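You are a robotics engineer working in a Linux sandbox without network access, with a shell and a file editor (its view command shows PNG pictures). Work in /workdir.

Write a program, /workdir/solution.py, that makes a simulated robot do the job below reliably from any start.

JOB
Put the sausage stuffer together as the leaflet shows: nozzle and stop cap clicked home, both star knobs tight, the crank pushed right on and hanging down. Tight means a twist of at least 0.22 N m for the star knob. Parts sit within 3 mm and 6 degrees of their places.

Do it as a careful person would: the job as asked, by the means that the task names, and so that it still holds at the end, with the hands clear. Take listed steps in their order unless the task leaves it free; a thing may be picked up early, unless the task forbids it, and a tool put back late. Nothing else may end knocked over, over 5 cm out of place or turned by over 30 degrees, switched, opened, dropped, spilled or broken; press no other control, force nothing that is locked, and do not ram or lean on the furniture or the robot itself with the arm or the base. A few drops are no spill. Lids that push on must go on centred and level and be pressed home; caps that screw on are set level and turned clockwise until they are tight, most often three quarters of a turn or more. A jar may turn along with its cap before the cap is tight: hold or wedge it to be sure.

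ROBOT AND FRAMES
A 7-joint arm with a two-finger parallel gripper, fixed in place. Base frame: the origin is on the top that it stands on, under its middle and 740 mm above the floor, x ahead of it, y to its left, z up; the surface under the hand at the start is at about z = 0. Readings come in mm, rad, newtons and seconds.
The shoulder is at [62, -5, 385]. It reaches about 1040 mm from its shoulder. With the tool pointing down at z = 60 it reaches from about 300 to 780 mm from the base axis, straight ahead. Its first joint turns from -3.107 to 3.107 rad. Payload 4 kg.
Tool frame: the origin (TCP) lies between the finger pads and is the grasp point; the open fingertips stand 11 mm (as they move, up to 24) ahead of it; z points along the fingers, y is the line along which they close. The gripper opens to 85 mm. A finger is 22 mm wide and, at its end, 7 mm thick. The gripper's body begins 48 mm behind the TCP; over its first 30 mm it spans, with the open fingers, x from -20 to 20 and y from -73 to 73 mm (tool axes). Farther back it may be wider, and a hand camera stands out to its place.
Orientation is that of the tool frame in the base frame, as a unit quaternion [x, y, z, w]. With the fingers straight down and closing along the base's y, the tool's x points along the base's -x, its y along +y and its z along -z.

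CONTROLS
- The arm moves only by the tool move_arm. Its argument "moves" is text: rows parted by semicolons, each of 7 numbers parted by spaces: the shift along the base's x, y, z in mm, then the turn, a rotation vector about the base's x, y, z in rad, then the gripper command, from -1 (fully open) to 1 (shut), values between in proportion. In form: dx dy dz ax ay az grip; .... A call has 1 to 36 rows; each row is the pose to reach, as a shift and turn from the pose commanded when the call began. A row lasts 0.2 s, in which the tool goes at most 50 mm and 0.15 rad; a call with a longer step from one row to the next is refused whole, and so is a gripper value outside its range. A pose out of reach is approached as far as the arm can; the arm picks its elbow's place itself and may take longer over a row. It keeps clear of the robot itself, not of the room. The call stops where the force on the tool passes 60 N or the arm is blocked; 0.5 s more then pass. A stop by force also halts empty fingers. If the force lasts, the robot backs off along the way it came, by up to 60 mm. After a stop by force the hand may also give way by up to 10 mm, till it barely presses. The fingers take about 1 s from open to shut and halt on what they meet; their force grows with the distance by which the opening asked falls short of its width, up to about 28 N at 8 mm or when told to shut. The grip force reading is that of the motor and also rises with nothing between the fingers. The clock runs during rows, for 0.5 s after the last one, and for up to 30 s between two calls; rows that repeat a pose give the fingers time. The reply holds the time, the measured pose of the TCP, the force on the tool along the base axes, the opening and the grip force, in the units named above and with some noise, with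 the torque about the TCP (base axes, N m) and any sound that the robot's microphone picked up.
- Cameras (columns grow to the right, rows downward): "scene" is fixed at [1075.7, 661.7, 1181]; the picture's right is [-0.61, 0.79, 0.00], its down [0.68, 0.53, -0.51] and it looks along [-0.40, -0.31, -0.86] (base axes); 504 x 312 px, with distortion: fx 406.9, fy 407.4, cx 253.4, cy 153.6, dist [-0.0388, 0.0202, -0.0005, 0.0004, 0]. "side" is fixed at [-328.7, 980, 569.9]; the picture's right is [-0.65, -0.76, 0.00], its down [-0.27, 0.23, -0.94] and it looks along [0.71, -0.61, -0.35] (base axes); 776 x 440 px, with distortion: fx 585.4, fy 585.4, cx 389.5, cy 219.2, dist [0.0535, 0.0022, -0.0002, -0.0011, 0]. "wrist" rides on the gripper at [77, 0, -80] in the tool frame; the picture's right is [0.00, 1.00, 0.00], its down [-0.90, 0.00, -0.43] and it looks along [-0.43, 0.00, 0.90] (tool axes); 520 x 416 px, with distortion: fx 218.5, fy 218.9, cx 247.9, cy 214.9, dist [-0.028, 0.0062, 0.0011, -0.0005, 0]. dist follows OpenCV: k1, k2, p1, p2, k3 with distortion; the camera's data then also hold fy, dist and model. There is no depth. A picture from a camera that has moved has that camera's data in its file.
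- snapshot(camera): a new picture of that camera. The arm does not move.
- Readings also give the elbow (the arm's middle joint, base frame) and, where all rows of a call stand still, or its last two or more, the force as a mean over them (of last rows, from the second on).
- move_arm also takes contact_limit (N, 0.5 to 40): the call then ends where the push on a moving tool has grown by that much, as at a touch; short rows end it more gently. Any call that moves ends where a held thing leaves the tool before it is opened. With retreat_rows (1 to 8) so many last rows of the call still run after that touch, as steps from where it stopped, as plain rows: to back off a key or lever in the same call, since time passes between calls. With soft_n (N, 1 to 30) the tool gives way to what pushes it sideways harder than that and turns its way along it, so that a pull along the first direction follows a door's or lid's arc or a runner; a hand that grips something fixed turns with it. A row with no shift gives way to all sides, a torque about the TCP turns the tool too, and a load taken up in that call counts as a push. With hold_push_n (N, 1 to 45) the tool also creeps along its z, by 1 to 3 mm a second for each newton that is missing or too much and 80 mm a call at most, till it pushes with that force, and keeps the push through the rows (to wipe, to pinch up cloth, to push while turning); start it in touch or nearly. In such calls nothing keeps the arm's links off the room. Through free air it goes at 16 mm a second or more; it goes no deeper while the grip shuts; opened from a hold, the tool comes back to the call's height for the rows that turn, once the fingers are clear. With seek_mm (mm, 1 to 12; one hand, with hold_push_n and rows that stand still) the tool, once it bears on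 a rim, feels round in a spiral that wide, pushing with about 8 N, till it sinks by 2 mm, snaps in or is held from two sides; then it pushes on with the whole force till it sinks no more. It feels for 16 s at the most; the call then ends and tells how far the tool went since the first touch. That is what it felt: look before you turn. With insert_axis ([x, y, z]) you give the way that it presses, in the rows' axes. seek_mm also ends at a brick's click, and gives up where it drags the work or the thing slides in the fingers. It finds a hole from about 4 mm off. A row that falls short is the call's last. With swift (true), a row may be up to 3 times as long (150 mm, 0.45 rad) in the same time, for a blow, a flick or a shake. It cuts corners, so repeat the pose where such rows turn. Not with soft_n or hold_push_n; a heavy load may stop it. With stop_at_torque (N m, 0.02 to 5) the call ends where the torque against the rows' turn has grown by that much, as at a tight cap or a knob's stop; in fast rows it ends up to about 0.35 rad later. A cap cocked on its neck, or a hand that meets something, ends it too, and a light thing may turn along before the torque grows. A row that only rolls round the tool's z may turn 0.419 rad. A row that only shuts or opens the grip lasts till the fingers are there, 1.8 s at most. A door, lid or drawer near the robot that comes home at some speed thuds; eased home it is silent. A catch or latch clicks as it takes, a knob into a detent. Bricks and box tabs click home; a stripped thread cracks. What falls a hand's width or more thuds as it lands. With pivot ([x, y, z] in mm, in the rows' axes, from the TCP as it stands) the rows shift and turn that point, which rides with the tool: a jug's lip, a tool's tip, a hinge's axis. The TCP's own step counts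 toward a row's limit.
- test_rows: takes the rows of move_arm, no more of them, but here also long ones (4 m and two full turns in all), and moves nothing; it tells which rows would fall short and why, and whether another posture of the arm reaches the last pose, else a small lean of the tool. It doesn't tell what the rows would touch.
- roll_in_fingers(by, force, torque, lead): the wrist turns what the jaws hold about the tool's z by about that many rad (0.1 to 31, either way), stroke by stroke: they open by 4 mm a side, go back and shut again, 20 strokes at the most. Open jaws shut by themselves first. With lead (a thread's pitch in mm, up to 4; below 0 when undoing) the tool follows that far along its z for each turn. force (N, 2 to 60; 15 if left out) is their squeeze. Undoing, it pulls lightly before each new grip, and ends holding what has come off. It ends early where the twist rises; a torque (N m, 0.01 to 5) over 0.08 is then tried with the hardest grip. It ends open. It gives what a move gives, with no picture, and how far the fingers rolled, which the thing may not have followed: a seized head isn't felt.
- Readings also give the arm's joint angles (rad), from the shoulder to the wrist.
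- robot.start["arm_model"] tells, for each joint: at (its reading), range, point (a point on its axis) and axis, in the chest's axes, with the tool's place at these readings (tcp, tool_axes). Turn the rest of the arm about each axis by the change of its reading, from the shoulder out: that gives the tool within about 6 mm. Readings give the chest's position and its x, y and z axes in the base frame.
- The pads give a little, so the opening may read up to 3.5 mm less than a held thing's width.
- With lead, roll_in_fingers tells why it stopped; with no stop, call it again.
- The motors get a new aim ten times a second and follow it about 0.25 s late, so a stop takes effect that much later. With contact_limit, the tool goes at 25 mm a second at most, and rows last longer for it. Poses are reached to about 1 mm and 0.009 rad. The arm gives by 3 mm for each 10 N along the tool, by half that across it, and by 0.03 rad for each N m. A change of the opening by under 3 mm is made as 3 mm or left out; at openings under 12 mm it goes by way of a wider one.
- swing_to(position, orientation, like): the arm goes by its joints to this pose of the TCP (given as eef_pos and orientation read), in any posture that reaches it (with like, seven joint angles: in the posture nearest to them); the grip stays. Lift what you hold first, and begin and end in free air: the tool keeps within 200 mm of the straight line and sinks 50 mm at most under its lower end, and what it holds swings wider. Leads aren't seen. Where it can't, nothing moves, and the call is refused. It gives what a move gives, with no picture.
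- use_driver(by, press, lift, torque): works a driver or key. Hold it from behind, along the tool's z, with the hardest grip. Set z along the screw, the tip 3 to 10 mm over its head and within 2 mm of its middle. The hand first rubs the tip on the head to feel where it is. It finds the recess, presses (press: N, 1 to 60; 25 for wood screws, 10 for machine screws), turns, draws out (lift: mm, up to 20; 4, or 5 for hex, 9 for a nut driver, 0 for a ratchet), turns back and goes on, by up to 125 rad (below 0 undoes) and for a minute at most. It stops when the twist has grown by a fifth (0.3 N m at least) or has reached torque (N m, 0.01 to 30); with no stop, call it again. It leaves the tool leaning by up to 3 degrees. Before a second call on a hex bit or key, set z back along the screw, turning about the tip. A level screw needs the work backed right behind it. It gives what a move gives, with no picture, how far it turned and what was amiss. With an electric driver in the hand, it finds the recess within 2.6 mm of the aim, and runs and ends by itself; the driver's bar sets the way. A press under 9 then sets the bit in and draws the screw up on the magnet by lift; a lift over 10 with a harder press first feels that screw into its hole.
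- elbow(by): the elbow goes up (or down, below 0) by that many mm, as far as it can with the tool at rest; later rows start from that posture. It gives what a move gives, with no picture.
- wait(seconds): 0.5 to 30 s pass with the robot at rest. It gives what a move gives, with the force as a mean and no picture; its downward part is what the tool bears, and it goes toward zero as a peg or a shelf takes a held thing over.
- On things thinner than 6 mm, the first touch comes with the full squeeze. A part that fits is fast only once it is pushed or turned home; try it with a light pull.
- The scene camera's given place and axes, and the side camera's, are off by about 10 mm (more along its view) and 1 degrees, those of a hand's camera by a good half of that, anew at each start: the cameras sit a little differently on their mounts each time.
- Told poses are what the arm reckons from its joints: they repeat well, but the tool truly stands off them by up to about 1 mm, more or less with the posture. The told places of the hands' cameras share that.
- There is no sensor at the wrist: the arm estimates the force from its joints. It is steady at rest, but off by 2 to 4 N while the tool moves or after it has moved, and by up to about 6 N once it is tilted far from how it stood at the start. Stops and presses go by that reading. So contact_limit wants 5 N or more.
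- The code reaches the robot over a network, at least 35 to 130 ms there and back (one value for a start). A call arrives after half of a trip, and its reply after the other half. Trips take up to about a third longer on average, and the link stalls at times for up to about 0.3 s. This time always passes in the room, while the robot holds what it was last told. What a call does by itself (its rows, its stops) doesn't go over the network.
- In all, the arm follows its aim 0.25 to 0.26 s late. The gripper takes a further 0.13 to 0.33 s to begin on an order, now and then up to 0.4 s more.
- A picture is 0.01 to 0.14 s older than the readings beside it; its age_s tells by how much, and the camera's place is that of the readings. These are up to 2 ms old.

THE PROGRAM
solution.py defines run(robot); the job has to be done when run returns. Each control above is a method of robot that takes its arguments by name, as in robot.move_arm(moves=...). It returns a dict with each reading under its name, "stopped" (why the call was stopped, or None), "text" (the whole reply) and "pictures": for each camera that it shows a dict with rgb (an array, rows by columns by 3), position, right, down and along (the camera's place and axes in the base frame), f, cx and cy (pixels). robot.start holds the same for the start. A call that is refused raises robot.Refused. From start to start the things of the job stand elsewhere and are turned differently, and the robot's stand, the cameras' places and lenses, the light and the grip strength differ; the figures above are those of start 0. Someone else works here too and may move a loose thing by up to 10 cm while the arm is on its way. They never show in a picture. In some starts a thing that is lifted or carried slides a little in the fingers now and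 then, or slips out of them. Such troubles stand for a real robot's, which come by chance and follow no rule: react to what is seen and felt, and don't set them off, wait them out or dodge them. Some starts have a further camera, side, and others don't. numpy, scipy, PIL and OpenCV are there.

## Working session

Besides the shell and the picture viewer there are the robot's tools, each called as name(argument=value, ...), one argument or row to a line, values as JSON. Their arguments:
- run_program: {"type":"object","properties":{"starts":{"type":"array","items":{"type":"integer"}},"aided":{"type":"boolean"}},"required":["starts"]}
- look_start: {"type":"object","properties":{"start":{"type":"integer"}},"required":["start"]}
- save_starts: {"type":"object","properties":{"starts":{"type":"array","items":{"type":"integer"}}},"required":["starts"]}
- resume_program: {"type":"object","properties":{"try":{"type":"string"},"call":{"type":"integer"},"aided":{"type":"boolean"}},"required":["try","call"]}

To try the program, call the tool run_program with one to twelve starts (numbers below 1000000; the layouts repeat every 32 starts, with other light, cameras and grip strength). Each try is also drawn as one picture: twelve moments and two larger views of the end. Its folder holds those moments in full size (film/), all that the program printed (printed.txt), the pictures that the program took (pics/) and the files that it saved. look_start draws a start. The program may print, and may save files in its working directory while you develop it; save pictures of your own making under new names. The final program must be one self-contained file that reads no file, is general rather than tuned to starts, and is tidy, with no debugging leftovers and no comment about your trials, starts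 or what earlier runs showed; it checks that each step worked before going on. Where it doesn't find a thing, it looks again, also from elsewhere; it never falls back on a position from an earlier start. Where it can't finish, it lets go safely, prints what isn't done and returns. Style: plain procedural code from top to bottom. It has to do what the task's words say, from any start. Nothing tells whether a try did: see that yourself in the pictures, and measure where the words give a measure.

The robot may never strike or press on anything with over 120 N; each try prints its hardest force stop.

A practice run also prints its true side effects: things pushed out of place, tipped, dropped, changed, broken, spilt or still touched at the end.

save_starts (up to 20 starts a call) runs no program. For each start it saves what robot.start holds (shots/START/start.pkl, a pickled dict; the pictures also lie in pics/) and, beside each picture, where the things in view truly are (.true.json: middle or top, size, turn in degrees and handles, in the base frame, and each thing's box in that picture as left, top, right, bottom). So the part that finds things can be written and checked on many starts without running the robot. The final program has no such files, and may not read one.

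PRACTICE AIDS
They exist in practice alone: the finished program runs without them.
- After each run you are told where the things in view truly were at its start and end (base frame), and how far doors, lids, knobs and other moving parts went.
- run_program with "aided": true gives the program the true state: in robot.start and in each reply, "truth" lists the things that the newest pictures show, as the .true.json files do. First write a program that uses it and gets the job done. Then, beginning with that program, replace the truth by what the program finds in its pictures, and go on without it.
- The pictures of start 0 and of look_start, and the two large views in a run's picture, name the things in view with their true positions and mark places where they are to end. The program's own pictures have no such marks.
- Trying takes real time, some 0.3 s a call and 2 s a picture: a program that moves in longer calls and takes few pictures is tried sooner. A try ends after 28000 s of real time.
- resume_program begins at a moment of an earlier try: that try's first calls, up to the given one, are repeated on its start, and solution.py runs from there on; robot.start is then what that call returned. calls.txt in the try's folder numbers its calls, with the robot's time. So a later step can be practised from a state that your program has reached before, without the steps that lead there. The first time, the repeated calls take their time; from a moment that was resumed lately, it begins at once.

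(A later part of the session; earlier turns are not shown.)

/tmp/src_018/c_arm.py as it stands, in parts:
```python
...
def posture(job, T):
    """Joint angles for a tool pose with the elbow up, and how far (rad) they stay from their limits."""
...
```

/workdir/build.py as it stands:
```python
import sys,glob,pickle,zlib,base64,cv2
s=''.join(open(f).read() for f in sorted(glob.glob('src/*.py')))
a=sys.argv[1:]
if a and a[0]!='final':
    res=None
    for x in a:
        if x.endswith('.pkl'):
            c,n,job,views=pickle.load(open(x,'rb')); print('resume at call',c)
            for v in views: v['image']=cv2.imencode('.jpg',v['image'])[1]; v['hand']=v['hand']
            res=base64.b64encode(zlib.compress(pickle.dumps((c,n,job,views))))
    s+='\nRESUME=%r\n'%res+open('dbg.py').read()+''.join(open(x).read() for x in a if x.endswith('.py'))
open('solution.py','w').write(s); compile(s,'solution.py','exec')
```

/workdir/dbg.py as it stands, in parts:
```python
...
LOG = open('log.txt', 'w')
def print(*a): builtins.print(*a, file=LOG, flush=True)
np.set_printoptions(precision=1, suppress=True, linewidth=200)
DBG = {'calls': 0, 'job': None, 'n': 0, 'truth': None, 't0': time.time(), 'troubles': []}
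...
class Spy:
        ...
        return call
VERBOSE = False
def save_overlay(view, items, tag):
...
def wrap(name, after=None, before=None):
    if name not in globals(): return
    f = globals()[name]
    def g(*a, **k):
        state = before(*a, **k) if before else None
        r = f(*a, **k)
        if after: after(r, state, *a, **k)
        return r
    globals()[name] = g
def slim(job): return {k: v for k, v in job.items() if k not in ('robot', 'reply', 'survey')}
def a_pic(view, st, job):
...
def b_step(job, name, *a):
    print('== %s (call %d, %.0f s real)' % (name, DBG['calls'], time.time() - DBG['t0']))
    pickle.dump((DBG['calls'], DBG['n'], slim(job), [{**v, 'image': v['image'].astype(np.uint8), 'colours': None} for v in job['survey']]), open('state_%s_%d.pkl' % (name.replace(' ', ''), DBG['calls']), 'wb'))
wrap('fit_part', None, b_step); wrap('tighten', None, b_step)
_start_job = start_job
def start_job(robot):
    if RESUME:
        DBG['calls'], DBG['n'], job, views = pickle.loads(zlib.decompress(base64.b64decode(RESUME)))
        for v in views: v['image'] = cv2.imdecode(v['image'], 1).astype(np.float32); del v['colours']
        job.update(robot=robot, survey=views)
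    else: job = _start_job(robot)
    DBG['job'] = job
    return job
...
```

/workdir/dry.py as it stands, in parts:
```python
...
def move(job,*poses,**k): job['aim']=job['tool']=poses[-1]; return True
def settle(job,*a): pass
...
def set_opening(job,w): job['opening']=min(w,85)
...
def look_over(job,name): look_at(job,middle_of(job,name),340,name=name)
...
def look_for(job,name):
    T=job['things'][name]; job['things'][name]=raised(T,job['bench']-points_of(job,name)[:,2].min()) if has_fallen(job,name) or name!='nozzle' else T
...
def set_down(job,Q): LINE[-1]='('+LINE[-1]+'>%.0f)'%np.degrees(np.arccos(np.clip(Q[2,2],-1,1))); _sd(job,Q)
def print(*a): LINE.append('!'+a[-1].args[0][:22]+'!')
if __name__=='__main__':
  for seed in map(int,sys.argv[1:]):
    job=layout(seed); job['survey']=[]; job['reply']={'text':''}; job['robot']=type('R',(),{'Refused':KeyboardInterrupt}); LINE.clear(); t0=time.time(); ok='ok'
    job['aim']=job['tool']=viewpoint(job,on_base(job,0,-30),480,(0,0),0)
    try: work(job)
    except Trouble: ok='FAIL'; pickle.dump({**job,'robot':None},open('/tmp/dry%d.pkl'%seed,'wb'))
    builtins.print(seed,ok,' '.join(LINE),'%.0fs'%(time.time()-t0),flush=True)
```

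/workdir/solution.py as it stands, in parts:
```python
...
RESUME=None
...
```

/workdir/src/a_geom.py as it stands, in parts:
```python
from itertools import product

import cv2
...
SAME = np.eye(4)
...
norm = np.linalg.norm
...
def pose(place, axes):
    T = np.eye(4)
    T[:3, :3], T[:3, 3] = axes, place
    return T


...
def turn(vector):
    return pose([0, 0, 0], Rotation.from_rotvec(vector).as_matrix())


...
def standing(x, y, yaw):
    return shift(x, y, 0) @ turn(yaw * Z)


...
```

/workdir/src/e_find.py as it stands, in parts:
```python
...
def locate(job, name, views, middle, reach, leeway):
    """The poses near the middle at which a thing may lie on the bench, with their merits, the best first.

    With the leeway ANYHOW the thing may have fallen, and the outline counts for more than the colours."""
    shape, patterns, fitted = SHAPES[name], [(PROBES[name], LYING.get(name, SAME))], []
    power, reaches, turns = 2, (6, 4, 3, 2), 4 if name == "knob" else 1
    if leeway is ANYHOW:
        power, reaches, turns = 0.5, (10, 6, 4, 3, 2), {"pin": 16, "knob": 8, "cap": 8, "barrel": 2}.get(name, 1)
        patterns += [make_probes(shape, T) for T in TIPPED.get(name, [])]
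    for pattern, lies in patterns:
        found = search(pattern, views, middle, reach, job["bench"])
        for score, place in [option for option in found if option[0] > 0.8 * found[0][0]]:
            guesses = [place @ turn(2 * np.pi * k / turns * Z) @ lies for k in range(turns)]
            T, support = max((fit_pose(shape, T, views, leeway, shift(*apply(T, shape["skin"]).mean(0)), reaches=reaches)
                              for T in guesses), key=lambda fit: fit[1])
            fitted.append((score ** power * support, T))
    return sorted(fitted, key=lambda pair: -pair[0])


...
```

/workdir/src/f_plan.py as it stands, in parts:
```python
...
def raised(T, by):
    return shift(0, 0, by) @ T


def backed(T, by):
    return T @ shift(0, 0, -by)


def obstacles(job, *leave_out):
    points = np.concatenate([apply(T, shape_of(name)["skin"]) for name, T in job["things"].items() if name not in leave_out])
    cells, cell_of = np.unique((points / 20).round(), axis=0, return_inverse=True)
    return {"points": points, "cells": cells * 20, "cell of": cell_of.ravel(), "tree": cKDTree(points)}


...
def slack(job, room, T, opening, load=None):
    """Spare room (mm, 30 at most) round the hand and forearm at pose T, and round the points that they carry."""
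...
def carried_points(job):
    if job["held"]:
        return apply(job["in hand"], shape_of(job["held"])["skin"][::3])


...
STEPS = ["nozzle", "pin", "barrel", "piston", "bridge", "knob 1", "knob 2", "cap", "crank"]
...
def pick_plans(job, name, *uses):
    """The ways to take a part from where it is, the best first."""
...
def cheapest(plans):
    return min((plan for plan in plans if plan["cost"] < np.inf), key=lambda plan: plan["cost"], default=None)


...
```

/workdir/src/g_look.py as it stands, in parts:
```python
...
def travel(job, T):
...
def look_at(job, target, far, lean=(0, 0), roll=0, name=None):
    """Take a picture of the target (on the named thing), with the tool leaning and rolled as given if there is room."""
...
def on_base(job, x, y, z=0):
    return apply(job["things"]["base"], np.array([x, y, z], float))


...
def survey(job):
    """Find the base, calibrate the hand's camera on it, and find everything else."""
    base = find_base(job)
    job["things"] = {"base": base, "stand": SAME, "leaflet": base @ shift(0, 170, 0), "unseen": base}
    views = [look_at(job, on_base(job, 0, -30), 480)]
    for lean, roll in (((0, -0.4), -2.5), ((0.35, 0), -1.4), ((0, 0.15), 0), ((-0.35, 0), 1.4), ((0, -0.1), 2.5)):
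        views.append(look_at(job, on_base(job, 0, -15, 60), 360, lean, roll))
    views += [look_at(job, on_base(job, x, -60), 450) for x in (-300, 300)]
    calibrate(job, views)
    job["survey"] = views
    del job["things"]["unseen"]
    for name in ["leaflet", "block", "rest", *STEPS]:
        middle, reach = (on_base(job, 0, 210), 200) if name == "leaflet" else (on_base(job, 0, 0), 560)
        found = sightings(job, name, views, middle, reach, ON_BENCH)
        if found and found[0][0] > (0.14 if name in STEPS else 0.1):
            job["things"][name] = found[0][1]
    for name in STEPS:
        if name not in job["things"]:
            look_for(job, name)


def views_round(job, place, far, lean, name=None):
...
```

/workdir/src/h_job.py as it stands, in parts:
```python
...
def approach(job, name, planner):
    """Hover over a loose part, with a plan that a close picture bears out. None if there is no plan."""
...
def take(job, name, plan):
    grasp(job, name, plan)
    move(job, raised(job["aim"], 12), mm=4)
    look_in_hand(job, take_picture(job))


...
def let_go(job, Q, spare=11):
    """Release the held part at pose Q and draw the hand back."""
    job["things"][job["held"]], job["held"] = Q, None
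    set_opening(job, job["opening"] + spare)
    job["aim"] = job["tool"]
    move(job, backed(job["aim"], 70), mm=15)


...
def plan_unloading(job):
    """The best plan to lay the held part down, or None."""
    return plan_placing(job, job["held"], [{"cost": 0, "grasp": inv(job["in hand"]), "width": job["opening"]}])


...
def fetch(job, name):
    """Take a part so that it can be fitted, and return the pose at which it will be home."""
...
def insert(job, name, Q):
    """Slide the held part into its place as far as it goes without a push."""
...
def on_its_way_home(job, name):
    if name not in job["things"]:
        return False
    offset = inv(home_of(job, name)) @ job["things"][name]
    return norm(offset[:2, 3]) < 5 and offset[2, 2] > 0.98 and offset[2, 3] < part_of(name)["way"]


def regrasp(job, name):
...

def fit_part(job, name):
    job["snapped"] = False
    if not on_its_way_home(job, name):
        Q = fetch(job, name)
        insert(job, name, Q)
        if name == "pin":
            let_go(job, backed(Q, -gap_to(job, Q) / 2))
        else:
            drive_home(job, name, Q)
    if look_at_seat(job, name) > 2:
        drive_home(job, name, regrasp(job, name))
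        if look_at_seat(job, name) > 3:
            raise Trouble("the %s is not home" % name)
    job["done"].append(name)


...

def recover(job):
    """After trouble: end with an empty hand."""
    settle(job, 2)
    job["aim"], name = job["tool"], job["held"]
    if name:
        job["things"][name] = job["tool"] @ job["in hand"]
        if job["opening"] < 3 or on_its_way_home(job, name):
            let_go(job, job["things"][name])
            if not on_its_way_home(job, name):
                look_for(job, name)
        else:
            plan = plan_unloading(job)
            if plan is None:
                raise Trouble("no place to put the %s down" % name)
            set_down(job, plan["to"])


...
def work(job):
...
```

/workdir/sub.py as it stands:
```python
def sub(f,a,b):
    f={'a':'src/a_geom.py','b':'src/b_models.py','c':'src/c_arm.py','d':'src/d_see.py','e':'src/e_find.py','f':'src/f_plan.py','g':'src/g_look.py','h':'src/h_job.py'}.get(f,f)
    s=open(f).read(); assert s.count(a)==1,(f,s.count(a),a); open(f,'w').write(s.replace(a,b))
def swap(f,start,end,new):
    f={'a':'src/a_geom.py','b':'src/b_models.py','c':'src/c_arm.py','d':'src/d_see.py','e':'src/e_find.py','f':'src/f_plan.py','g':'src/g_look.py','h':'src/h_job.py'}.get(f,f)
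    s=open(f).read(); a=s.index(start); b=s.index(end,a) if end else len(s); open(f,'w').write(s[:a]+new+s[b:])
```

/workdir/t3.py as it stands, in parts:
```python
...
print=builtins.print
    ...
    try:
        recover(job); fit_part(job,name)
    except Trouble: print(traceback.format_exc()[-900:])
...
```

```bash
cd /workdir && export OMP_NUM_THREADS=1; python3 - <<'EOF'
from sub import *
swap('h','def recover(job)',None,'''def lower(job):
    """Let the held part down on the spot until it meets something, and release it."""
    move(job, raised(job["aim"], job["bench"] - job["aim"][2, 3]), mm=10, contact_limit=6)
    let_go(job, job["tool"] @ job["in hand"], 18)


def recover(job):
    """After trouble: end with an empty hand."""
    settle(job, 2)
    job["aim"], name = job["tool"], job["held"]
    if name:
        job["things"][name] = job["tool"] @ job["in hand"]
        if job["opening"] < 3 or on_its_way_home(job, name):
            let_go(job, job["things"][name])
            if not on_its_way_home(job, name):
                look_for(job, name)
        elif plan := plan_unloading(job):
            set_down(job, plan["to"])
        else:
            lower(job)


def keep_trying(job, step, *names):
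    for attempt in range(8):
        try:
            if attempt:
                recover(job)
            step(job, *names)
            return True
        except Exception as trouble:
            print("Trouble:", trouble)
    return False


def stand_clear(job):
    recover(job)
    look_at(job, on_base(job, 0, -30, 120), 380)


def run(robot):
    job = start_job(robot)
    tasks = ([(survey,)] + [(fit, name) for name in STEPS[:-2]] + [(tighten, name) for name in ("knob 2", "knob 1") * 2]
             + [(fit, name) for name in STEPS[-2:]])
    while tasks and keep_trying(job, *tasks[0]):
        del tasks[0]
    if "base" in job["things"] and not keep_trying(job, stand_clear) and job["held"]:
        lower(job)
    if tasks:
        print("Not done:", ", ".join(" ".join([step.__name__, *names]) for step, *names in dict.fromkeys(tasks)))
''')
sub('h','def fit_part(job, name):','def fit(job, name):')
sub('e','key=lambda fit: fit[1]','key=lambda option: option[1]')
sub('g','''        if name not in job["things"]:
            look_for(job, name)


def views_round''','''        if name not in job["things"]:
            with suppress(Trouble):
                look_for(job, name)


def views_round''')
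sub('a','from itertools import product\n','from contextlib import suppress\nfrom itertools import product\n')
sub('dbg.py',"def print(*a): builtins.print(*a, file=LOG, flush=True)","""def print(*a):
    builtins.print(*a, file=LOG, flush=True)
    if isinstance(a[-1], Exception) and not isinstance(a[-1], Trouble): builtins.print(traceback.format_exc(), file=LOG, flush=True); DBG['troubles'].insert(0, 'BUG ' + repr(a[-1])[:80])""")
sub('dbg.py',"wrap('fit_part', None, b_step); wrap('tighten', None, b_step)","""wrap('fit', None, b_step); wrap('tighten', None, b_step)
if RESUME:
    _fit, _tighten = fit, tighten
    def survey(job): pass
    def fit(job, name): name in job['done'] or _fit(job, name)
    def tighten(job, name): DBG['skip'] or _tighten(job, name)""")
sub('dbg.py',"job.update(robot=robot, survey=views)","job.update(robot=robot, survey=views); DBG['skip'] = 'cap' in job['done'] or SKIP")
sub('dbg.py',"VERBOSE = False","VERBOSE = SKIP = False")
sub('dbg.py',"    globals()[name] = g\n","    g.__name__ = name; globals()[name] = g\n")
sub('dry.py',"    try: work(job)\n","    try:\n        for name in STEPS:\n            if not keep_trying(job,fit,name): raise Trouble\n        for name in ('knob 1','knob 2'): pass\n")
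sub('dry.py',"LINE.append('!'+a[-1].args[0][:22]+'!')","LINE.append('!'+repr(a[-1])[:60].replace('Trouble','')+'!')")
sub('t3.py','fit_part(','fit(')
EOF
cat > x2.py <<'EOF'

TN = {'pin': 'locking pin', 'knob': 'star knob', 'cap': 'round stop cap', 'bridge': 'gearbox bridge'}
def truth_of(name, near):
    tr = [t for t in DBG['truth'] or [] if t['name'] == TN.get(name.split()[0], 'stuffer ' + name)]
    return min(tr, key=lambda t: norm(np.array(t['centre'][:2]) - near[:2]), default=None)
def drop_it(job, name):
    if name in DBG['dropped']: return look_for(job, name)
    rng = DBG['rng']
    look_over(job, name)
    plan = approach(job, name, lambda job, name: cheapest([{**p, 'to': SAME} for p in pick_plans(job, name, 'fit', 'move')]))
    if plan is None: DBG['dropped'].append(name); return
    take(job, name, plan)
    room = obstacles(job, name)
    for k in range(60):
        a = rng.uniform(0, 6.28); tilt = {'barrel': .9, 'bridge': 1., 'piston': .6}.get(name, .5) * (1 - k / 90)
        axis = np.array([np.cos(a), np.sin(a), 0]) if name != 'bridge' else -job['things'][name][:3, 0]
        T = pose(job['aim'][:3, 3] + [*rng.normal(size=2) * (10 + k), rng.uniform(60, 130)], turn(tilt * axis)[:3, :3] @ job['aim'][:3, :3])
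        if posture(job, T)[1] > .25 and slack(job, room, T, job['opening'] + 20, carried_points(job)) > 10: break
    travel(job, T); DBG['dropped'].append(name)
    job['things'][name], job['held'] = job['tool'] @ job['in hand'], None
    set_opening(job, job['opening'] + 20); move(job, backed(job['aim'], 40)); settle(job, 2)
    look_for(job, name)
def regain(job, name):
    fetch(job, name); set_down(job, plan_unloading(job)['to'])
def _run(robot):
    job = start_job(robot); keep_trying(job, survey); DBG['dropped'] = []; res = []
    DBG['rng'] = np.random.default_rng(int(abs(job['things']['base'][0, 3]) * 1000))
    def tries(step, name):
        for k in range(3):
            try:
                if k: recover(job)
                step(job, name); return True
            except Exception as e: print('Trouble:', e)
    for name in ['crank', 'piston', 'cap', 'knob 1', 'barrel', 'bridge']:
        b_step(job, name); c = DBG['calls']; near = job['things'].get(name, SAME)[:3, 3]
        if not tries(drop_it, name) or name not in job['things']:
            t = truth_of(name, near); res.append('%s:UNSEEN%s' % (name, t and t['centre'])); print('RESULT', res[-1])
            if t: job['things']['piston 9' + name] = standing(*t['centre'][:2], 0)
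            continue
        tip = np.degrees(np.arccos(job['things'][name][2, 2])); b_step(job, name + 'R'); n = len(DBG['troubles'])
        ok = tries(regain, name); res.append('%s%.0f:%s' % (name, tip, ('ok' if ok else 'FAIL') + '!' * (len(DBG['troubles']) - n))); print('RESULT', res[-1])
        if job['held']: lower(job)
    builtins.print(' '.join(res))
EOF
python3 build.py debug x2.py && timeout 200 python3 dry.py 3 | cut -c1-200
```

```text
3 ok noz0 (pin15>90) pin45 bar7 pis12 bri0 (kno12>0) kno0 (kno12>0) kno0 cap0 (cra24>0) cra55 30s
```

run_program(
  starts=[32,34,35,36,38,39,41,42],
  aided=true,
)

```text
start 32: the program ran to its end; ended at 2604 s after 1649 calls; force stops 0; side effects: stuffer stop on the floor; picture: runs/019_start32/film.png
truly, at the start (base frame, mm): locking pin middle [836.0, 199.0, 8.0], turned 61.0 degrees; stuffer barrel middle [616.0, 103.0, 50.0], turned -4.0 degrees; stuffer piston middle [707.0, 231.0, 89.0], turned 49.0 degrees; gearbox bridge middle [378.0, 113.0, 22.0], turned -2.0 degrees; stuffer crank middle [233.0, 163.0, 29.0], turned 116.0 degrees; stuffer nozzle middle [369.0, 378.0, 26.0], turned -76.0 degrees; star knob middle [341.0, 214.0, 15.0], turned -101.0 degrees; star knob middle [354.0, 287.0, 15.0], turned 116.0 degrees; round stop cap middle [808.0, 268.0, 14.0], turned -2.0 degrees; leaflet middle [556.0, -83.0, 133.0], turned 176.0 degrees
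truly, at the end (base frame, mm): locking pin middle [836.0, 199.0, 8.0], turned 61.0 degrees; stuffer barrel middle [647.0, 102.0, 45.0], turned 1.0 degrees; stuffer piston middle [168.0, 399.0, 89.0], turned 62.0 degrees; gearbox bridge middle [371.0, 122.0, 43.0], turned -2.0 degrees; stuffer crank middle [346.0, 336.0, 14.0], turned 103.0 degrees; stuffer nozzle middle [369.0, 379.0, 26.0], turned -79.0 degrees; star knob middle [510.0, 80.0, 15.0], turned 60.0 degrees; star knob middle [398.0, 296.0, 15.0], turned 114.0 degrees; round stop cap middle [853.0, -118.0, -727.0], turned 150.0 degrees; nozzle rest middle [373.0, 379.0, 13.0], turned -167.0 degrees
crank:UNSEEN[346.0, 336.0, 14.0] piston0:ok cap:UNSEEN[853.0, -118.0, -727.0] knob 1180:ok barrel88:FAIL!!! bridge:UNSEEN[371.0, 122.0, 43.0]
done: [] troubles 12 ['the crank is not to be seen', 'the cap is not to be seen', 'the barrel cannot be got at', 'the bridge is not to be seen'] sim 2604 s
calls 1649 pictures 226 real 3869 s

start 34: the program ran to its end; ended at 1776 s after 1150 calls; force stops 0; side effects: none; picture: runs/019_start34/film.png
truly, at the start (base frame, mm): locking pin middle [164.0, -205.0, 8.0], turned 16.0 degrees; stuffer barrel middle [323.0, -51.0, 50.0], turned 137.0 degrees; stuffer piston middle [609.0, -282.0, 89.0], turned 124.0 degrees; gearbox bridge middle [731.0, -51.0, 22.0], turned -6.0 degrees; stuffer crank middle [874.0, 50.0, 29.0], turned 118.0 degrees; stuffer nozzle middle [758.0, -293.0, 26.0], turned 99.0 degrees; star knob middle [711.0, -170.0, 15.0], turned -4.0 degrees; star knob middle [776.0, -173.0, 15.0], turned 52.0 degrees; round stop cap middle [236.0, -292.0, 14.0], turned 29.0 degrees; pin block middle [350.0, -270.0, 20.0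], turned 0.0 degrees
truly, at the end (base frame, mm): locking pin middle [164.0, -205.0, 8.0], turned 16.0 degrees; stuffer barrel middle [240.0, -300.0, 50.0], turned 23.0 degrees; stuffer piston middle [80.0, -300.0, 89.0], turned -67.0 degrees; gearbox bridge middle [299.0, -120.0, 22.0], turned -90.0 degrees; stuffer crank middle [755.0, 70.0, 14.0], turned 157.0 degrees; stuffer nozzle middle [758.0, -293.0, 26.0], turned 99.0 degrees; star knob middle [561.0, 0.0, 15.0], turned -30.0 degrees; star knob middle [775.0, -198.0, 15.0], turned 63.0 degrees; round stop cap middle [481.0, 19.0, 14.0], turned 51.0 degrees; pin block middle [350.0, -270.0, 20.0], turned 0.0 degrees; leaflet middle [566.0, 163.0, 133.0], turned -5.0 degrees
crank:UNSEEN[755.0, 70.0, 14.0] piston0:ok cap2:ok knob 1180:ok barrel0:ok bridge0:ok!
done: [] troubles 5 ['the crank is not to be seen', 'the knob 1 slipped', 'the bridge slipped'] sim 1776 s
calls 1150 pictures 150 real 2691 s

start 35: the program ran to its end; ended at 644 s after 473 calls; force stops 0; side effects: none; picture: runs/019_start35/film.png
truly, at the start (base frame, mm): locking pin middle [205.0, -220.0, 8.0], turned 35.0 degrees; stuffer barrel middle [118.0, -359.0, 50.0], turned 24.0 degrees; stuffer piston middle [371.0, -120.0, 89.0], turned -140.0 degrees; gearbox bridge middle [566.0, -117.0, 22.0], turned -17.0 degrees; stuffer crank middle [797.0, -317.0, 29.0], turned -170.0 degrees; stuffer nozzle middle [660.0, -305.0, 26.0], turned 98.0 degrees; star knob middle [596.0, -226.0, 15.0], turned 136.0 degrees; star knob middle [788.0, -133.0, 15.0], turned 17.0 degrees; round stop cap middle [317.0, -293.0, 14.0], turned -147.0 degrees; leaflet middle [548.0, 89.0, 133.0], turned 8.0 degrees
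truly, at the end (base frame, mm): locking pin middle [205.0, -220.0, 8.0], turned 35.0 degrees; stuffer barrel middle [118.0, -359.0, 50.0], turned 24.0 degrees; stuffer piston middle [371.0, -120.0, 89.0], turned -140.0 degrees; gearbox bridge middle [671.0, -80.0, 22.0], turned 0.0 degrees; stuffer crank middle [790.0, -330.0, 11.0], turned 28.0 degrees; stuffer nozzle middle [652.0, -307.0, 25.0], turned 90.0 degrees; star knob middle [596.0, -226.0, 15.0], turned 136.0 degrees; star knob middle [788.0, -133.0, 15.0], turned 17.0 degrees; round stop cap middle [317.0, -293.0, 14.0], turned -147.0 degrees; leaflet middle [548.0, 89.0, 133.0], turned 8.0 degrees; nozzle rest middle [641.0, -308.0, 13.0], turned 7.0 degrees
crank:UNSEEN[790.0, -330.0, 11.0] piston:UNSEEN[371.0, -120.0, 89.0] cap:UNSEEN[317.0, -293.0, 14.0] knob 1:UNSEEN[788.0, -133.0, 15.0] barrel:UNSEEN[118.0, -359.0, 50.0] bridge0:ok
done: [] troubles 15 ['the arm did not get through'] sim 644 s
calls 473 pictures 31 real 886 s

start 36: the program ran to its end; ended at 1779 s after 1121 calls; force stops 0; side effects: none; picture: runs/019_start36/film.png
truly, at the start (base frame, mm): locking pin middle [315.0, -71.0, 8.0], turned -145.0 degrees; stuffer barrel middle [484.0, 316.0, 50.0], turned -138.0 degrees; stuffer piston middle [340.0, -196.0, 89.0], turned 88.0 degrees; gearbox bridge middle [636.0, 382.0, 22.0], turned 35.0 degrees; stuffer crank middle [759.0, 481.0, 29.0], turned 39.0 degrees; stuffer nozzle middle [730.0, 159.0, 26.0], turned 142.0 degrees; star knob middle [624.0, 209.0, 15.0], turned -143.0 degrees; star knob middle [712.0, 295.0, 15.0], turned -75.0 degrees; round stop cap middle [392.0, 27.0, 14.0], turned -71.0 degrees; leaflet middle [246.0, 385.0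, 133.0], turned 50.0 degrees
truly, at the end (base frame, mm): locking pin middle [315.0, -71.0, 8.0], turned -145.0 degrees; stuffer barrel middle [460.0, 349.0, 50.0], turned -150.0 degrees; stuffer piston middle [361.0, 248.0, 89.0], turned 177.0 degrees; gearbox bridge middle [588.0, 474.0, 22.0], turned 120.0 degrees; stuffer crank middle [430.0, -133.0, 29.0], turned -180.0 degrees; stuffer nozzle middle [730.0, 159.0, 26.0], turned 142.0 degrees; star knob middle [389.0, 21.0, 15.0], turned 150.0 degrees; star knob middle [712.0, 295.0, 15.0], turned -75.0 degrees; round stop cap middle [288.0, -247.0, 14.0], turned -141.0 degrees; leaflet middle [246.0, 385.0, 133.0], turned 50.0 degrees; nozzle rest middle [728.0, 156.0, 13.0], turned 51.0 degrees
crank90:ok piston0:ok cap1:ok knob 1180:ok barrel88:ok! bridge0:ok
done: [] troubles 1 ['the elbow did not get through'] sim 1779 s
calls 1121 pictures 136 real 2655 s

start 38: the program ran to its end; ended at 1732 s after 1130 calls; force stops 0; side effects: none; picture: runs/019_start38/film.png
truly, at the start (base frame, mm): locking pin middle [399.0, -62.0, 8.0], turned -43.0 degrees; stuffer barrel middle [234.0, -91.0, 50.0], turned -86.0 degrees; stuffer piston middle [252.0, -219.0, 89.0], turned 109.0 degrees; gearbox bridge middle [784.0, -28.0, 22.0], turned 114.0 degrees; stuffer crank middle [846.0, -199.0, 29.0], turned -61.0 degrees; stuffer nozzle middle [710.0, -348.0, 26.0], turned 67.0 degrees; star knob middle [563.0, -145.0, 15.0], turned 31.0 degrees; star knob middle [608.0, -235.0, 15.0], turned -94.0 degrees; round stop cap middle [162.0, -287.0, 14.0], turned 22.0 degrees; pin block middle [250.0, -320.0, 20.0], turned 0.0 degrees; nozzle rest middle [707.0, -346.0, 13.0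], turned -24.0 degrees
truly, at the end (base frame, mm): locking pin middle [399.0, -62.0, 8.0], turned -43.0 degrees; stuffer barrel middle [121.0, -349.0, 50.0], turned -135.0 degrees; stuffer piston middle [520.0, -30.0, 89.0], turned 35.0 degrees; gearbox bridge middle [562.0, -351.0, 22.0], turned -90.0 degrees; stuffer crank middle [621.0, -30.0, 29.0], turned -180.0 degrees; stuffer nozzle middle [710.0, -348.0, 26.0], turned 67.0 degrees; star knob middle [563.0, -145.0, 15.0], turned 31.0 degrees; star knob middle [701.0, -91.0, 15.0], turned 0.0 degrees; round stop cap middle [1.0, -350.0, 14.0], turned -61.0 degrees; nozzle rest middle [707.0, -346.0, 13.0], turned -24.0 degrees; pin block middle [250.0, -320.0, 20.0], turned 0.0 degrees
crank0:ok piston102:ok cap1:ok knob 1180:ok barrel88:ok bridge90:FAIL!!!
done: [] troubles 4 ['the fingers did not close on the barrel', 'the arm did not get through'] sim 1732 s
calls 1130 pictures 138 real 2608 s

start 39: the program ran to its end; ended at 2032 s after 1290 calls; force stops 0; side effects: stuffer stop on the floor; picture: runs/019_start39/film.png
truly, at the start (base frame, mm): locking pin middle [36.0, -322.0, 8.0], turned -173.0 degrees; stuffer barrel middle [342.0, -116.0, 50.0], turned -171.0 degrees; stuffer piston middle [213.0, -235.0, 89.0], turned -90.0 degrees; gearbox bridge middle [536.0, -103.0, 22.0], turned 66.0 degrees; stuffer crank middle [790.0, -123.0, 29.0], turned -47.0 degrees; stuffer nozzle middle [541.0, -415.0, 26.0], turned 77.0 degrees; star knob middle [526.0, -308.0, 15.0], turned -116.0 degrees; star knob middle [722.0, -293.0, 15.0], turned -150.0 degrees; round stop cap middle [315.0, -456.0, 14.0], turned -161.0 degrees; leaflet middle [352.0, 110.0, 133.0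], turned 1.0 degrees
truly, at the end (base frame, mm): locking pin middle [36.0, -322.0, 8.0], turned -173.0 degrees; stuffer barrel middle [109.0, -401.0, 50.0], turned 36.0 degrees; stuffer piston middle [218.0, -445.0, 45.0], turned 50.0 degrees; gearbox bridge middle [631.0, -80.0, 22.0], turned 90.0 degrees; stuffer crank middle [690.0, -160.0, 29.0], turned 150.0 degrees; stuffer nozzle middle [541.0, -415.0, 26.0], turned 77.0 degrees; star knob middle [-70.0, -400.0, 15.0], turned 154.0 degrees; star knob middle [722.0, -293.0, 15.0], turned -150.0 degrees; round stop cap middle [43.0, 96.0, -727.0], turned -107.0 degrees; leaflet middle [352.0, 110.0, 133.0], turned 1.0 degrees; nozzle rest middle [537.0, -414.0, 13.0], turned -13.0 degrees
crank0:ok piston:UNSEEN[218.0, -445.0, 45.0] cap:UNSEEN[43.0, 96.0, -727.0] knob 10:ok barrel0:ok bridge0:ok
done: [] troubles 9 ['the piston slipped', 'the piston is not to be seen', 'the cap is not to be seen', 'the fingers did not close on the knob 1'] sim 2032 s
calls 1290 pictures 170 real 2881 s

start 41: the program ran to its end; ended at 1627 s after 1040 calls; force stops 0; side effects: stuffer crank was dropped, not set down; stuffer piston was dropped, not set down; stuffer bridge was dropped, not set down; stuffer barrel was dropped, not set down; picture: runs/019_start41/film.png
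truly, at the start (base frame, mm): locking pin middle [513.0, -343.0, 8.0], turned 115.0 degrees; stuffer barrel middle [310.0, -182.0, 50.0], turned -27.0 degrees; stuffer piston middle [87.0, -240.0, 89.0], turned 0.0 degrees; gearbox bridge middle [549.0, -72.0, 22.0], turned 6.0 degrees; stuffer crank middle [896.0, -254.0, 29.0], turned 84.0 degrees; stuffer nozzle middle [672.0, -350.0, 26.0], turned 102.0 degrees; star knob middle [753.0, -60.0, 15.0], turned 180.0 degrees; star knob middle [873.0, -192.0, 15.0], turned 168.0 degrees; round stop cap middle [210.0, -258.0, 14.0], turned -106.0 degrees; pin block middle [350.0, -320.0, 20.0], turned 0.0 degrees; leaflet middle [433.0, 126.0, 133.0], turned -4.0 degrees
truly, at the end (base frame, mm): locking pin middle [513.0, -343.0, 8.0], turned 115.0 degrees; stuffer barrel middle [302.0, -191.0, 50.0], turned 1.0 degrees; stuffer piston middle [357.0, -49.0, 89.0], turned 77.0 degrees; gearbox bridge middle [660.0, -71.0, 22.0], turned 0.0 degrees; stuffer crank middle [160.0, -350.0, 29.0], turned -120.0 degrees; stuffer nozzle middle [672.0, -350.0, 26.0], turned 102.0 degrees; star knob middle [741.0, -109.0, 15.0], turned 120.0 degrees; star knob middle [868.0, -188.0, 15.0], turned 171.0 degrees; round stop cap middle [261.0, -350.0, 14.0], turned -119.0 degrees; leaflet middle [433.0, 126.0, 133.0], turned -4.0 degrees; nozzle rest middle [669.0, -350.0, 13.0], turned 11.0 degrees; pin block middle [350.0, -320.0, 20.0], turned 0.0 degrees
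crank91:ok piston0:ok cap138:ok knob 12:ok barrel0:ok bridge0:ok
done: [] troubles 0 [] sim 1627 s
calls 1040 pictures 132 real 2444 s

start 42: the program ran to its end; ended at 2582 s after 1454 calls; force stops 0; side effects: none; picture: runs/019_start42/film.png
truly, at the start (base frame, mm): locking pin middle [554.0, -325.0, 8.0], turned 131.0 degrees; stuffer barrel middle [325.0, -160.0, 50.0], turned 84.0 degrees; stuffer piston middle [112.0, -260.0, 89.0], turned -47.0 degrees; gearbox bridge middle [850.0, 70.0, 22.0], turned -162.0 degrees; stuffer crank middle [802.0, -131.0, 29.0], turned -23.0 degrees; stuffer nozzle middle [795.0, -357.0, 26.0], turned 90.0 degrees; star knob middle [653.0, -278.0, 15.0], turned 30.0 degrees; star knob middle [729.0, -207.0, 15.0], turned 129.0 degrees; round stop cap middle [256.0, -336.0, 14.0], turned 158.0 degrees; pin block middle [350.0, -320.0, 20.0], turned 0.0 degrees
truly, at the end (base frame, mm): locking pin middle [554.0, -325.0, 8.0], turned 131.0 degrees; stuffer barrel middle [700.0, -50.0, 50.0], turned -149.0 degrees; stuffer piston middle [340.0, -209.0, 89.0], turned 4.0 degrees; gearbox bridge middle [79.0, -349.0, 22.0], turned -120.0 degrees; stuffer crank middle [178.0, -350.0, 29.0], turned -30.0 degrees; stuffer nozzle middle [795.0, -357.0, 26.0], turned 90.0 degrees; star knob middle [459.0, -52.0, 15.0], turned -86.0 degrees; star knob middle [732.0, -200.0, 15.0], turned 132.0 degrees; round stop cap middle [259.0, -348.0, 13.0], turned 48.0 degrees; pin block middle [350.0, -320.0, 20.0], turned 0.0 degrees
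crank0:ok piston0:ok cap16:ok! knob 1180:ok! barrel0:ok bridge0:ok
done: [] troubles 2 ['the fingers did not close on the cap', 'the knob 1 cannot be taken so that it fits'] sim 2582 s
calls 1454 pictures 191 real 3880 s
```

```bash
cd /workdir
grep -v "^  look_in_hand.* ok\|sightings" runs/019_start35/log.txt | cut -c1-330 | sed -n 1,16p; echo ...; grep -n -B2 -A1 "Trouble: the elbow" runs/019_start36/log.txt | cut -c1-330; echo; sed -n '/== bridgeR/,$p' runs/019_start38/log.txt | cut -c1-330 | head -20
```

```text
== crank (call 61, 218 s real)
  approach crank pic 10 ok sup 0.66 col 0.82 [-1.6 0.6 0.6 | -0.1 -0.0 0.3] w=43.9
   #96 move_arm {} t=172 F=[ 1.1 -2.9  0.8] M=[-0.08, -0.16, 0.35] w=41.6 heard: thud
  travel #124 elbow [ -86.3 -139.8 -117.1] q=[-1.12, 1.25, -1.37, 0.96, -2.16, -1.15, 1.98] off [0.0 0.7 -0.1 | -0.1 0.2 -0.0]
  travel #155 elbow [ -34.5 -156.6  -89. ] q=[-0.8, 1.09, -1.21, 1.03, -1.95, -1.19, 2.59] off [-0.1 -0.0 0.2 | 0.0 -0.0 0.2]
   #175 move_arm {} t=252 F=[ 2.1 -0.8  0.2] M=[-0.07, 0.13, 0.01] w=41.6 out of reach, approached as far as the arm can: row 1 (row 1: joint 7 at its end (1 is at the shoulder); short by 10.0 mm and 0.087 rad)
Trouble: the arm did not get through
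  travel #205 elbow [-134.3 -142.5 -104.8] q=[-1.49, 1.02, -1.26, 1.33, -2.48, -1.38, 1.93] off [-0.1 0.4 0.2 | -0.0 0.2 0.1]
  travel #236 elbow [ -65.2 -177.7  -84.6] q=[-1.12, 0.9, -1.22, 1.38, -2.3, -1.43, 2.52] off [0.1 -0.3 0.3 | -0.1 -0.1 -0.1]
  travel #267 elbow [  12.3 -206.9 -120.9] q=[-0.7, 1.07, -1.34, 1.33, -1.98, -1.76, 3.06] off [-0.2 0.2 0.1 | 0.1 0.1 -0.0]
  travel #298 elbow [-104.4 -106.2 -136.9] q=[-1.09, 1.57, -1.47, 0.83, -2.18, -1.05, 2.17] off [0.0 -0.0 0.2 | -0.0 -0.1 0.2]
  travel #329 elbow [-29.1 -88.9 -77.2] q=[-0.61, 1.44, -1.4, 0.5, -1.72, -1.41, 2.84] off [-0.0 0.1 -0.0 | 0.0 -0.0 -0.0]
   #343 move_arm {} t=419 F=[ 0.  -1.2 -0.9] M=[-0.1, -0.3, -0.05] w=41.6 out of reach, approached as far as the arm can: row 3 (row 3: joint 7 at its end (1 is at the shoulder); short by 5.0 mm and 0.052 rad)
Trouble: the arm did not get through
   #345 move_arm {} t=423 F=[ 0.5 -1.9 -0.4] M=[0.13, -0.01, 0.0] w=41.6 out of reach, approached as far as the arm can: row 2 (row 2: joint 7 at its end (1 is at the shoulder); short by 16.0 mm and 0.0 rad)
Trouble: the arm did not get through
...
91-   #918 swing_to {} t=1479 F=[ 0.6  2.  -0.1] M=[0.02, -0.11, 0.01] w=7.7 the forearm leant on something, up to 23 N
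92-   #919 swing_to {} t=1481 F=[-0.8  0.8 -3.3] M=[0.22, -0.32, 0.1] w=7.7 the forearm leant on something, up to 73 N / hardest press of base, trunk or arm so far: 68 N / stops so far: 1 / stopped: the arm was blocked (forearm on something outside); the commanded pose is now the measured one
93:Trouble: the elbow did not get through
94-   #920 wait {} t=1482 F=[-1.6  0.7 -1.7] M=[0.13, -0.38, 0.14] w=7.7 the forearm leant on something, up to 81 N / hardest press of base, trunk or arm so far: 77 N / stops so far: 2 / stopped: the arm was blocked (forearm on something outside); the commanded pose is now the measured one

== bridgeR (call 1059, 2476 s real)
 plan bridge None 
 plan bridge cost 1.9 lean 35>55 width 44 opening 66 to tip 0
  approach bridge pic 136 ok sup 0.63 col 0.87 [-0.3 0.1 0.7 | -0.2 0.3 0.0] w=64.4
  look_in_hand bridge pic 137 ok sup 0.56 col 0.79 [0.2 0.2 -0.1 | -0.1 0.1 0.1] w=43.9
  travel #1096 elbow [-160.6  -88.6  -64. ] q=[-1.38, 1.37, -0.66, 1.78, -2.28, 0.37, -2.69] off [-0.0 0.4 -0.0 | 0.1 -0.1 -0.1]
  look_in_hand bridge pic 138 ok sup 0.61 col 0.77 [-1.0 0.5 -0.4 | -0.0 0.1 -0.0] w=43.9
   #1115 move_arm {} t=1716 F=[2.8 1.6 2.6] M=[-0.29, 0.64, -0.13] w=62.3 out of reach, approached as far as the arm can: row 4 (row 4: joint 5, 7 at its end (1 is at the shoulder); short by 4.0 mm and 0.087 rad)
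Trouble: the arm did not get through
   #1123 move_arm {} t=1724 F=[2.7 0.6 1.2] M=[-0.09, 0.54, 0.05] w=62.3 out of reach, approached as far as the arm can: row 1 (row 1: joint 5, 7 at its end (1 is at the shoulder); short by 13.0 mm and 0.07 rad)
Trouble: the arm did not get through
   #1130 move_arm {} t=1732 F=[2.5 0.3 1.3] M=[-0.06, 0.54, -0.14] w=62.3 out of reach, approached as far as the arm can: row 1 (row 1: joint 5, 7 at its end (1 is at the shoulder); short by 17.0 mm and 0.07 rad)
Trouble: the arm did not get through
RESULT bridge90:FAIL!!!
```

```bash
cd /workdir && ls runs/019_start35 | grep -v "^[po][0-9]" | tr '\n' ' '; sed -n '97,126p' runs/019_start35/calls.txt | cut -c1-170; echo; sed -n '84,91p' runs/019_start36/log.txt | cut -c1-220; sed -n '912,921p' runs/019_start36/calls.txt | cut -c1-250
```

```text
calls.txt film film.png log.txt pics printed.txt solution.py state_barrel_360.pkl state_bridgeR_440.pkl state_bridge_365.pkl state_cap_350.pkl state_crank_61.pkl state_knob1_355.pkl state_piston_345.pkl 97 173.4 s wait
98 174.5 s move_arm
99 177.1 s wait
100 179.1 s move_arm
101 181.1 s swing_to
102 183.4 s move_arm
103 184.8 s swing_to
104 185.8 s swing_to
105 186.7 s swing_to
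106 187.6 s swing_to
107 188.5 s swing_to
108 190.1 s move_arm
109 191.2 s swing_to
110 192.1 s swing_to
111 193.0 s swing_to
112 193.9 s swing_to
113 194.8 s swing_to
114 196.2 s move_arm
115 197.2 s swing_to
116 198.3 s swing_to
117 199.2 s swing_to
118 200.1 s swing_to
119 200.9 s swing_to
120 201.8 s swing_to
121 202.6 s swing_to
122 203.5 s swing_to
123 204.3 s swing_to
124 205.2 s swing_to
125 206.3 s wait
126 206.4 s snapshot

== barrelR (call 885, 2098 s real)
 plan barrel None 
 plan barrel cost 2.0 lean 47>43 width 10 opening 32 to tip 0
  approach barrel pic 111 ok sup 0.55 col 0.56 [0.7 -0.1 0.6 | 0.0 0.1 -0.2] w=32.3
  look_in_hand barrel pic 112 ok sup 0.42 col 0.56 [-3.1 1.1 -1.5 | 1.6 7.6 2.9] w=8.0
   #916 move_arm {} t=1476 F=[-0.8  1.8  4.2] M=[0.09, 0.06, -0.02] w=7.7 the forearm leant on something, up to 7 N
   #917 swing_to {} t=1478 F=[-0.5  1.7  2.4] M=[0.18, 0.0, -0.03] w=7.7 the forearm leant on something, up to 14 N
   #918 swing_to {} t=1479 F=[ 0.6  2.  -0.1] M=[0.02, -0.11, 0.01] w=7.7 the forearm leant on something, up to 23 N
912 1470.0 s swing_to
913 1471.8 s swing_to
914 1473.6 s swing_to
915 1475.4 s swing_to
916 1476.5 s move_arm
917 1477.8 s swing_to
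918 1479.2 s swing_to
919 1481.2 s swing_to
920 1481.9 s wait
921 1492.5 s swing_to
```

```bash
cd /workdir && for d in runs/018_start* runs/019_start3[2468] runs/019_start39 runs/019_start4*; do echo "$d swings $(grep -c swing_to $d/calls.txt) / $(wc -l < $d/calls.txt)"; grep -h "travel #" $d/log.txt | cut -c10-100 | head -4; done 2>/dev/null | cut -c1-110 | head -70; grep -h "leant" runs/018*/log.txt runs/019*/log.txt | wc -l
```

```text
runs/018_start0 swings 69 / 642
#219 elbow [ 4.5 -2.2 -3.6] q=[0.28, 0.72, 0.02, 1.59, -0.2, 0.84, 0.12] off [0.2 -0.3 -7.0
runs/018_start1 swings 80 / 696
runs/018_start11 swings 66 / 847
runs/018_start12 swings 97 / 879
runs/018_start13 swings 68 / 876
#352 elbow [-68.7  12.5  -7.9] q=[-1.87, 1.22, -0.19, 2.28, -1.67, 0.75, -2.69] off [0.2 -0
runs/018_start14 swings 47 / 594
runs/018_start15 swings 61 / 645
#190 elbow [-58.1   7.8  -8.4] q=[-1.84, 1.17, -0.24, 1.42, -0.43, 1.12, 2.51] off [0.5 0.2
runs/018_start2 swings 57 / 587
runs/018_start4 swings 50 / 567
runs/018_start5 swings 22 / 144
runs/018_start8 swings 60 / 701
runs/018_start9 swings 70 / 588
#552 elbow [-20.5 -47.   -5.6] q=[-0.52, 1.19, -0.22, 1.33, 0.62, -0.13, -0.24] off [0.4 0.
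runs/019_start32 swings 174 / 1646
#494 elbow [  23.9 -119.   -33.9] q=[-0.09, 1.15, -0.58, 1.41, -0.8, -0.01, 0.99] off [-0.3
#992 elbow [ 17.7 -40.4  -3.2] q=[0.33, 1.12, -0.14, 1.94, -0.64, 0.78, 2.75] off [0.4 -0.1
runs/019_start34 swings 118 / 1150
runs/019_start36 swings 155 / 1121
#162 elbow [  38.  -128.3  -41. ] q=[0.01, 1.25, -0.6, 1.43, 0.03, -0.04, 0.84] off [-0.2 0
#730 elbow [-15.9 -42.1  -3.6] q=[-0.45, 1.14, -0.16, 1.67, -0.33, 1.01, 2.77] off [-0.1 -0
#939 elbow [-129.7   71.2  -37.5] q=[1.52, 0.92, 0.7, 2.02, 0.46, -0.07, -1.34] off [-1.3 4
runs/019_start38 swings 149 / 1130
#1096 elbow [-160.6  -88.6  -64. ] q=[-1.38, 1.37, -0.66, 1.78, -2.28, 0.37, -2.69] off [-0
runs/019_start39 swings 137 / 1290
runs/019_start41 swings 111 / 1040
runs/019_start42 swings 123 / 1454
16
```

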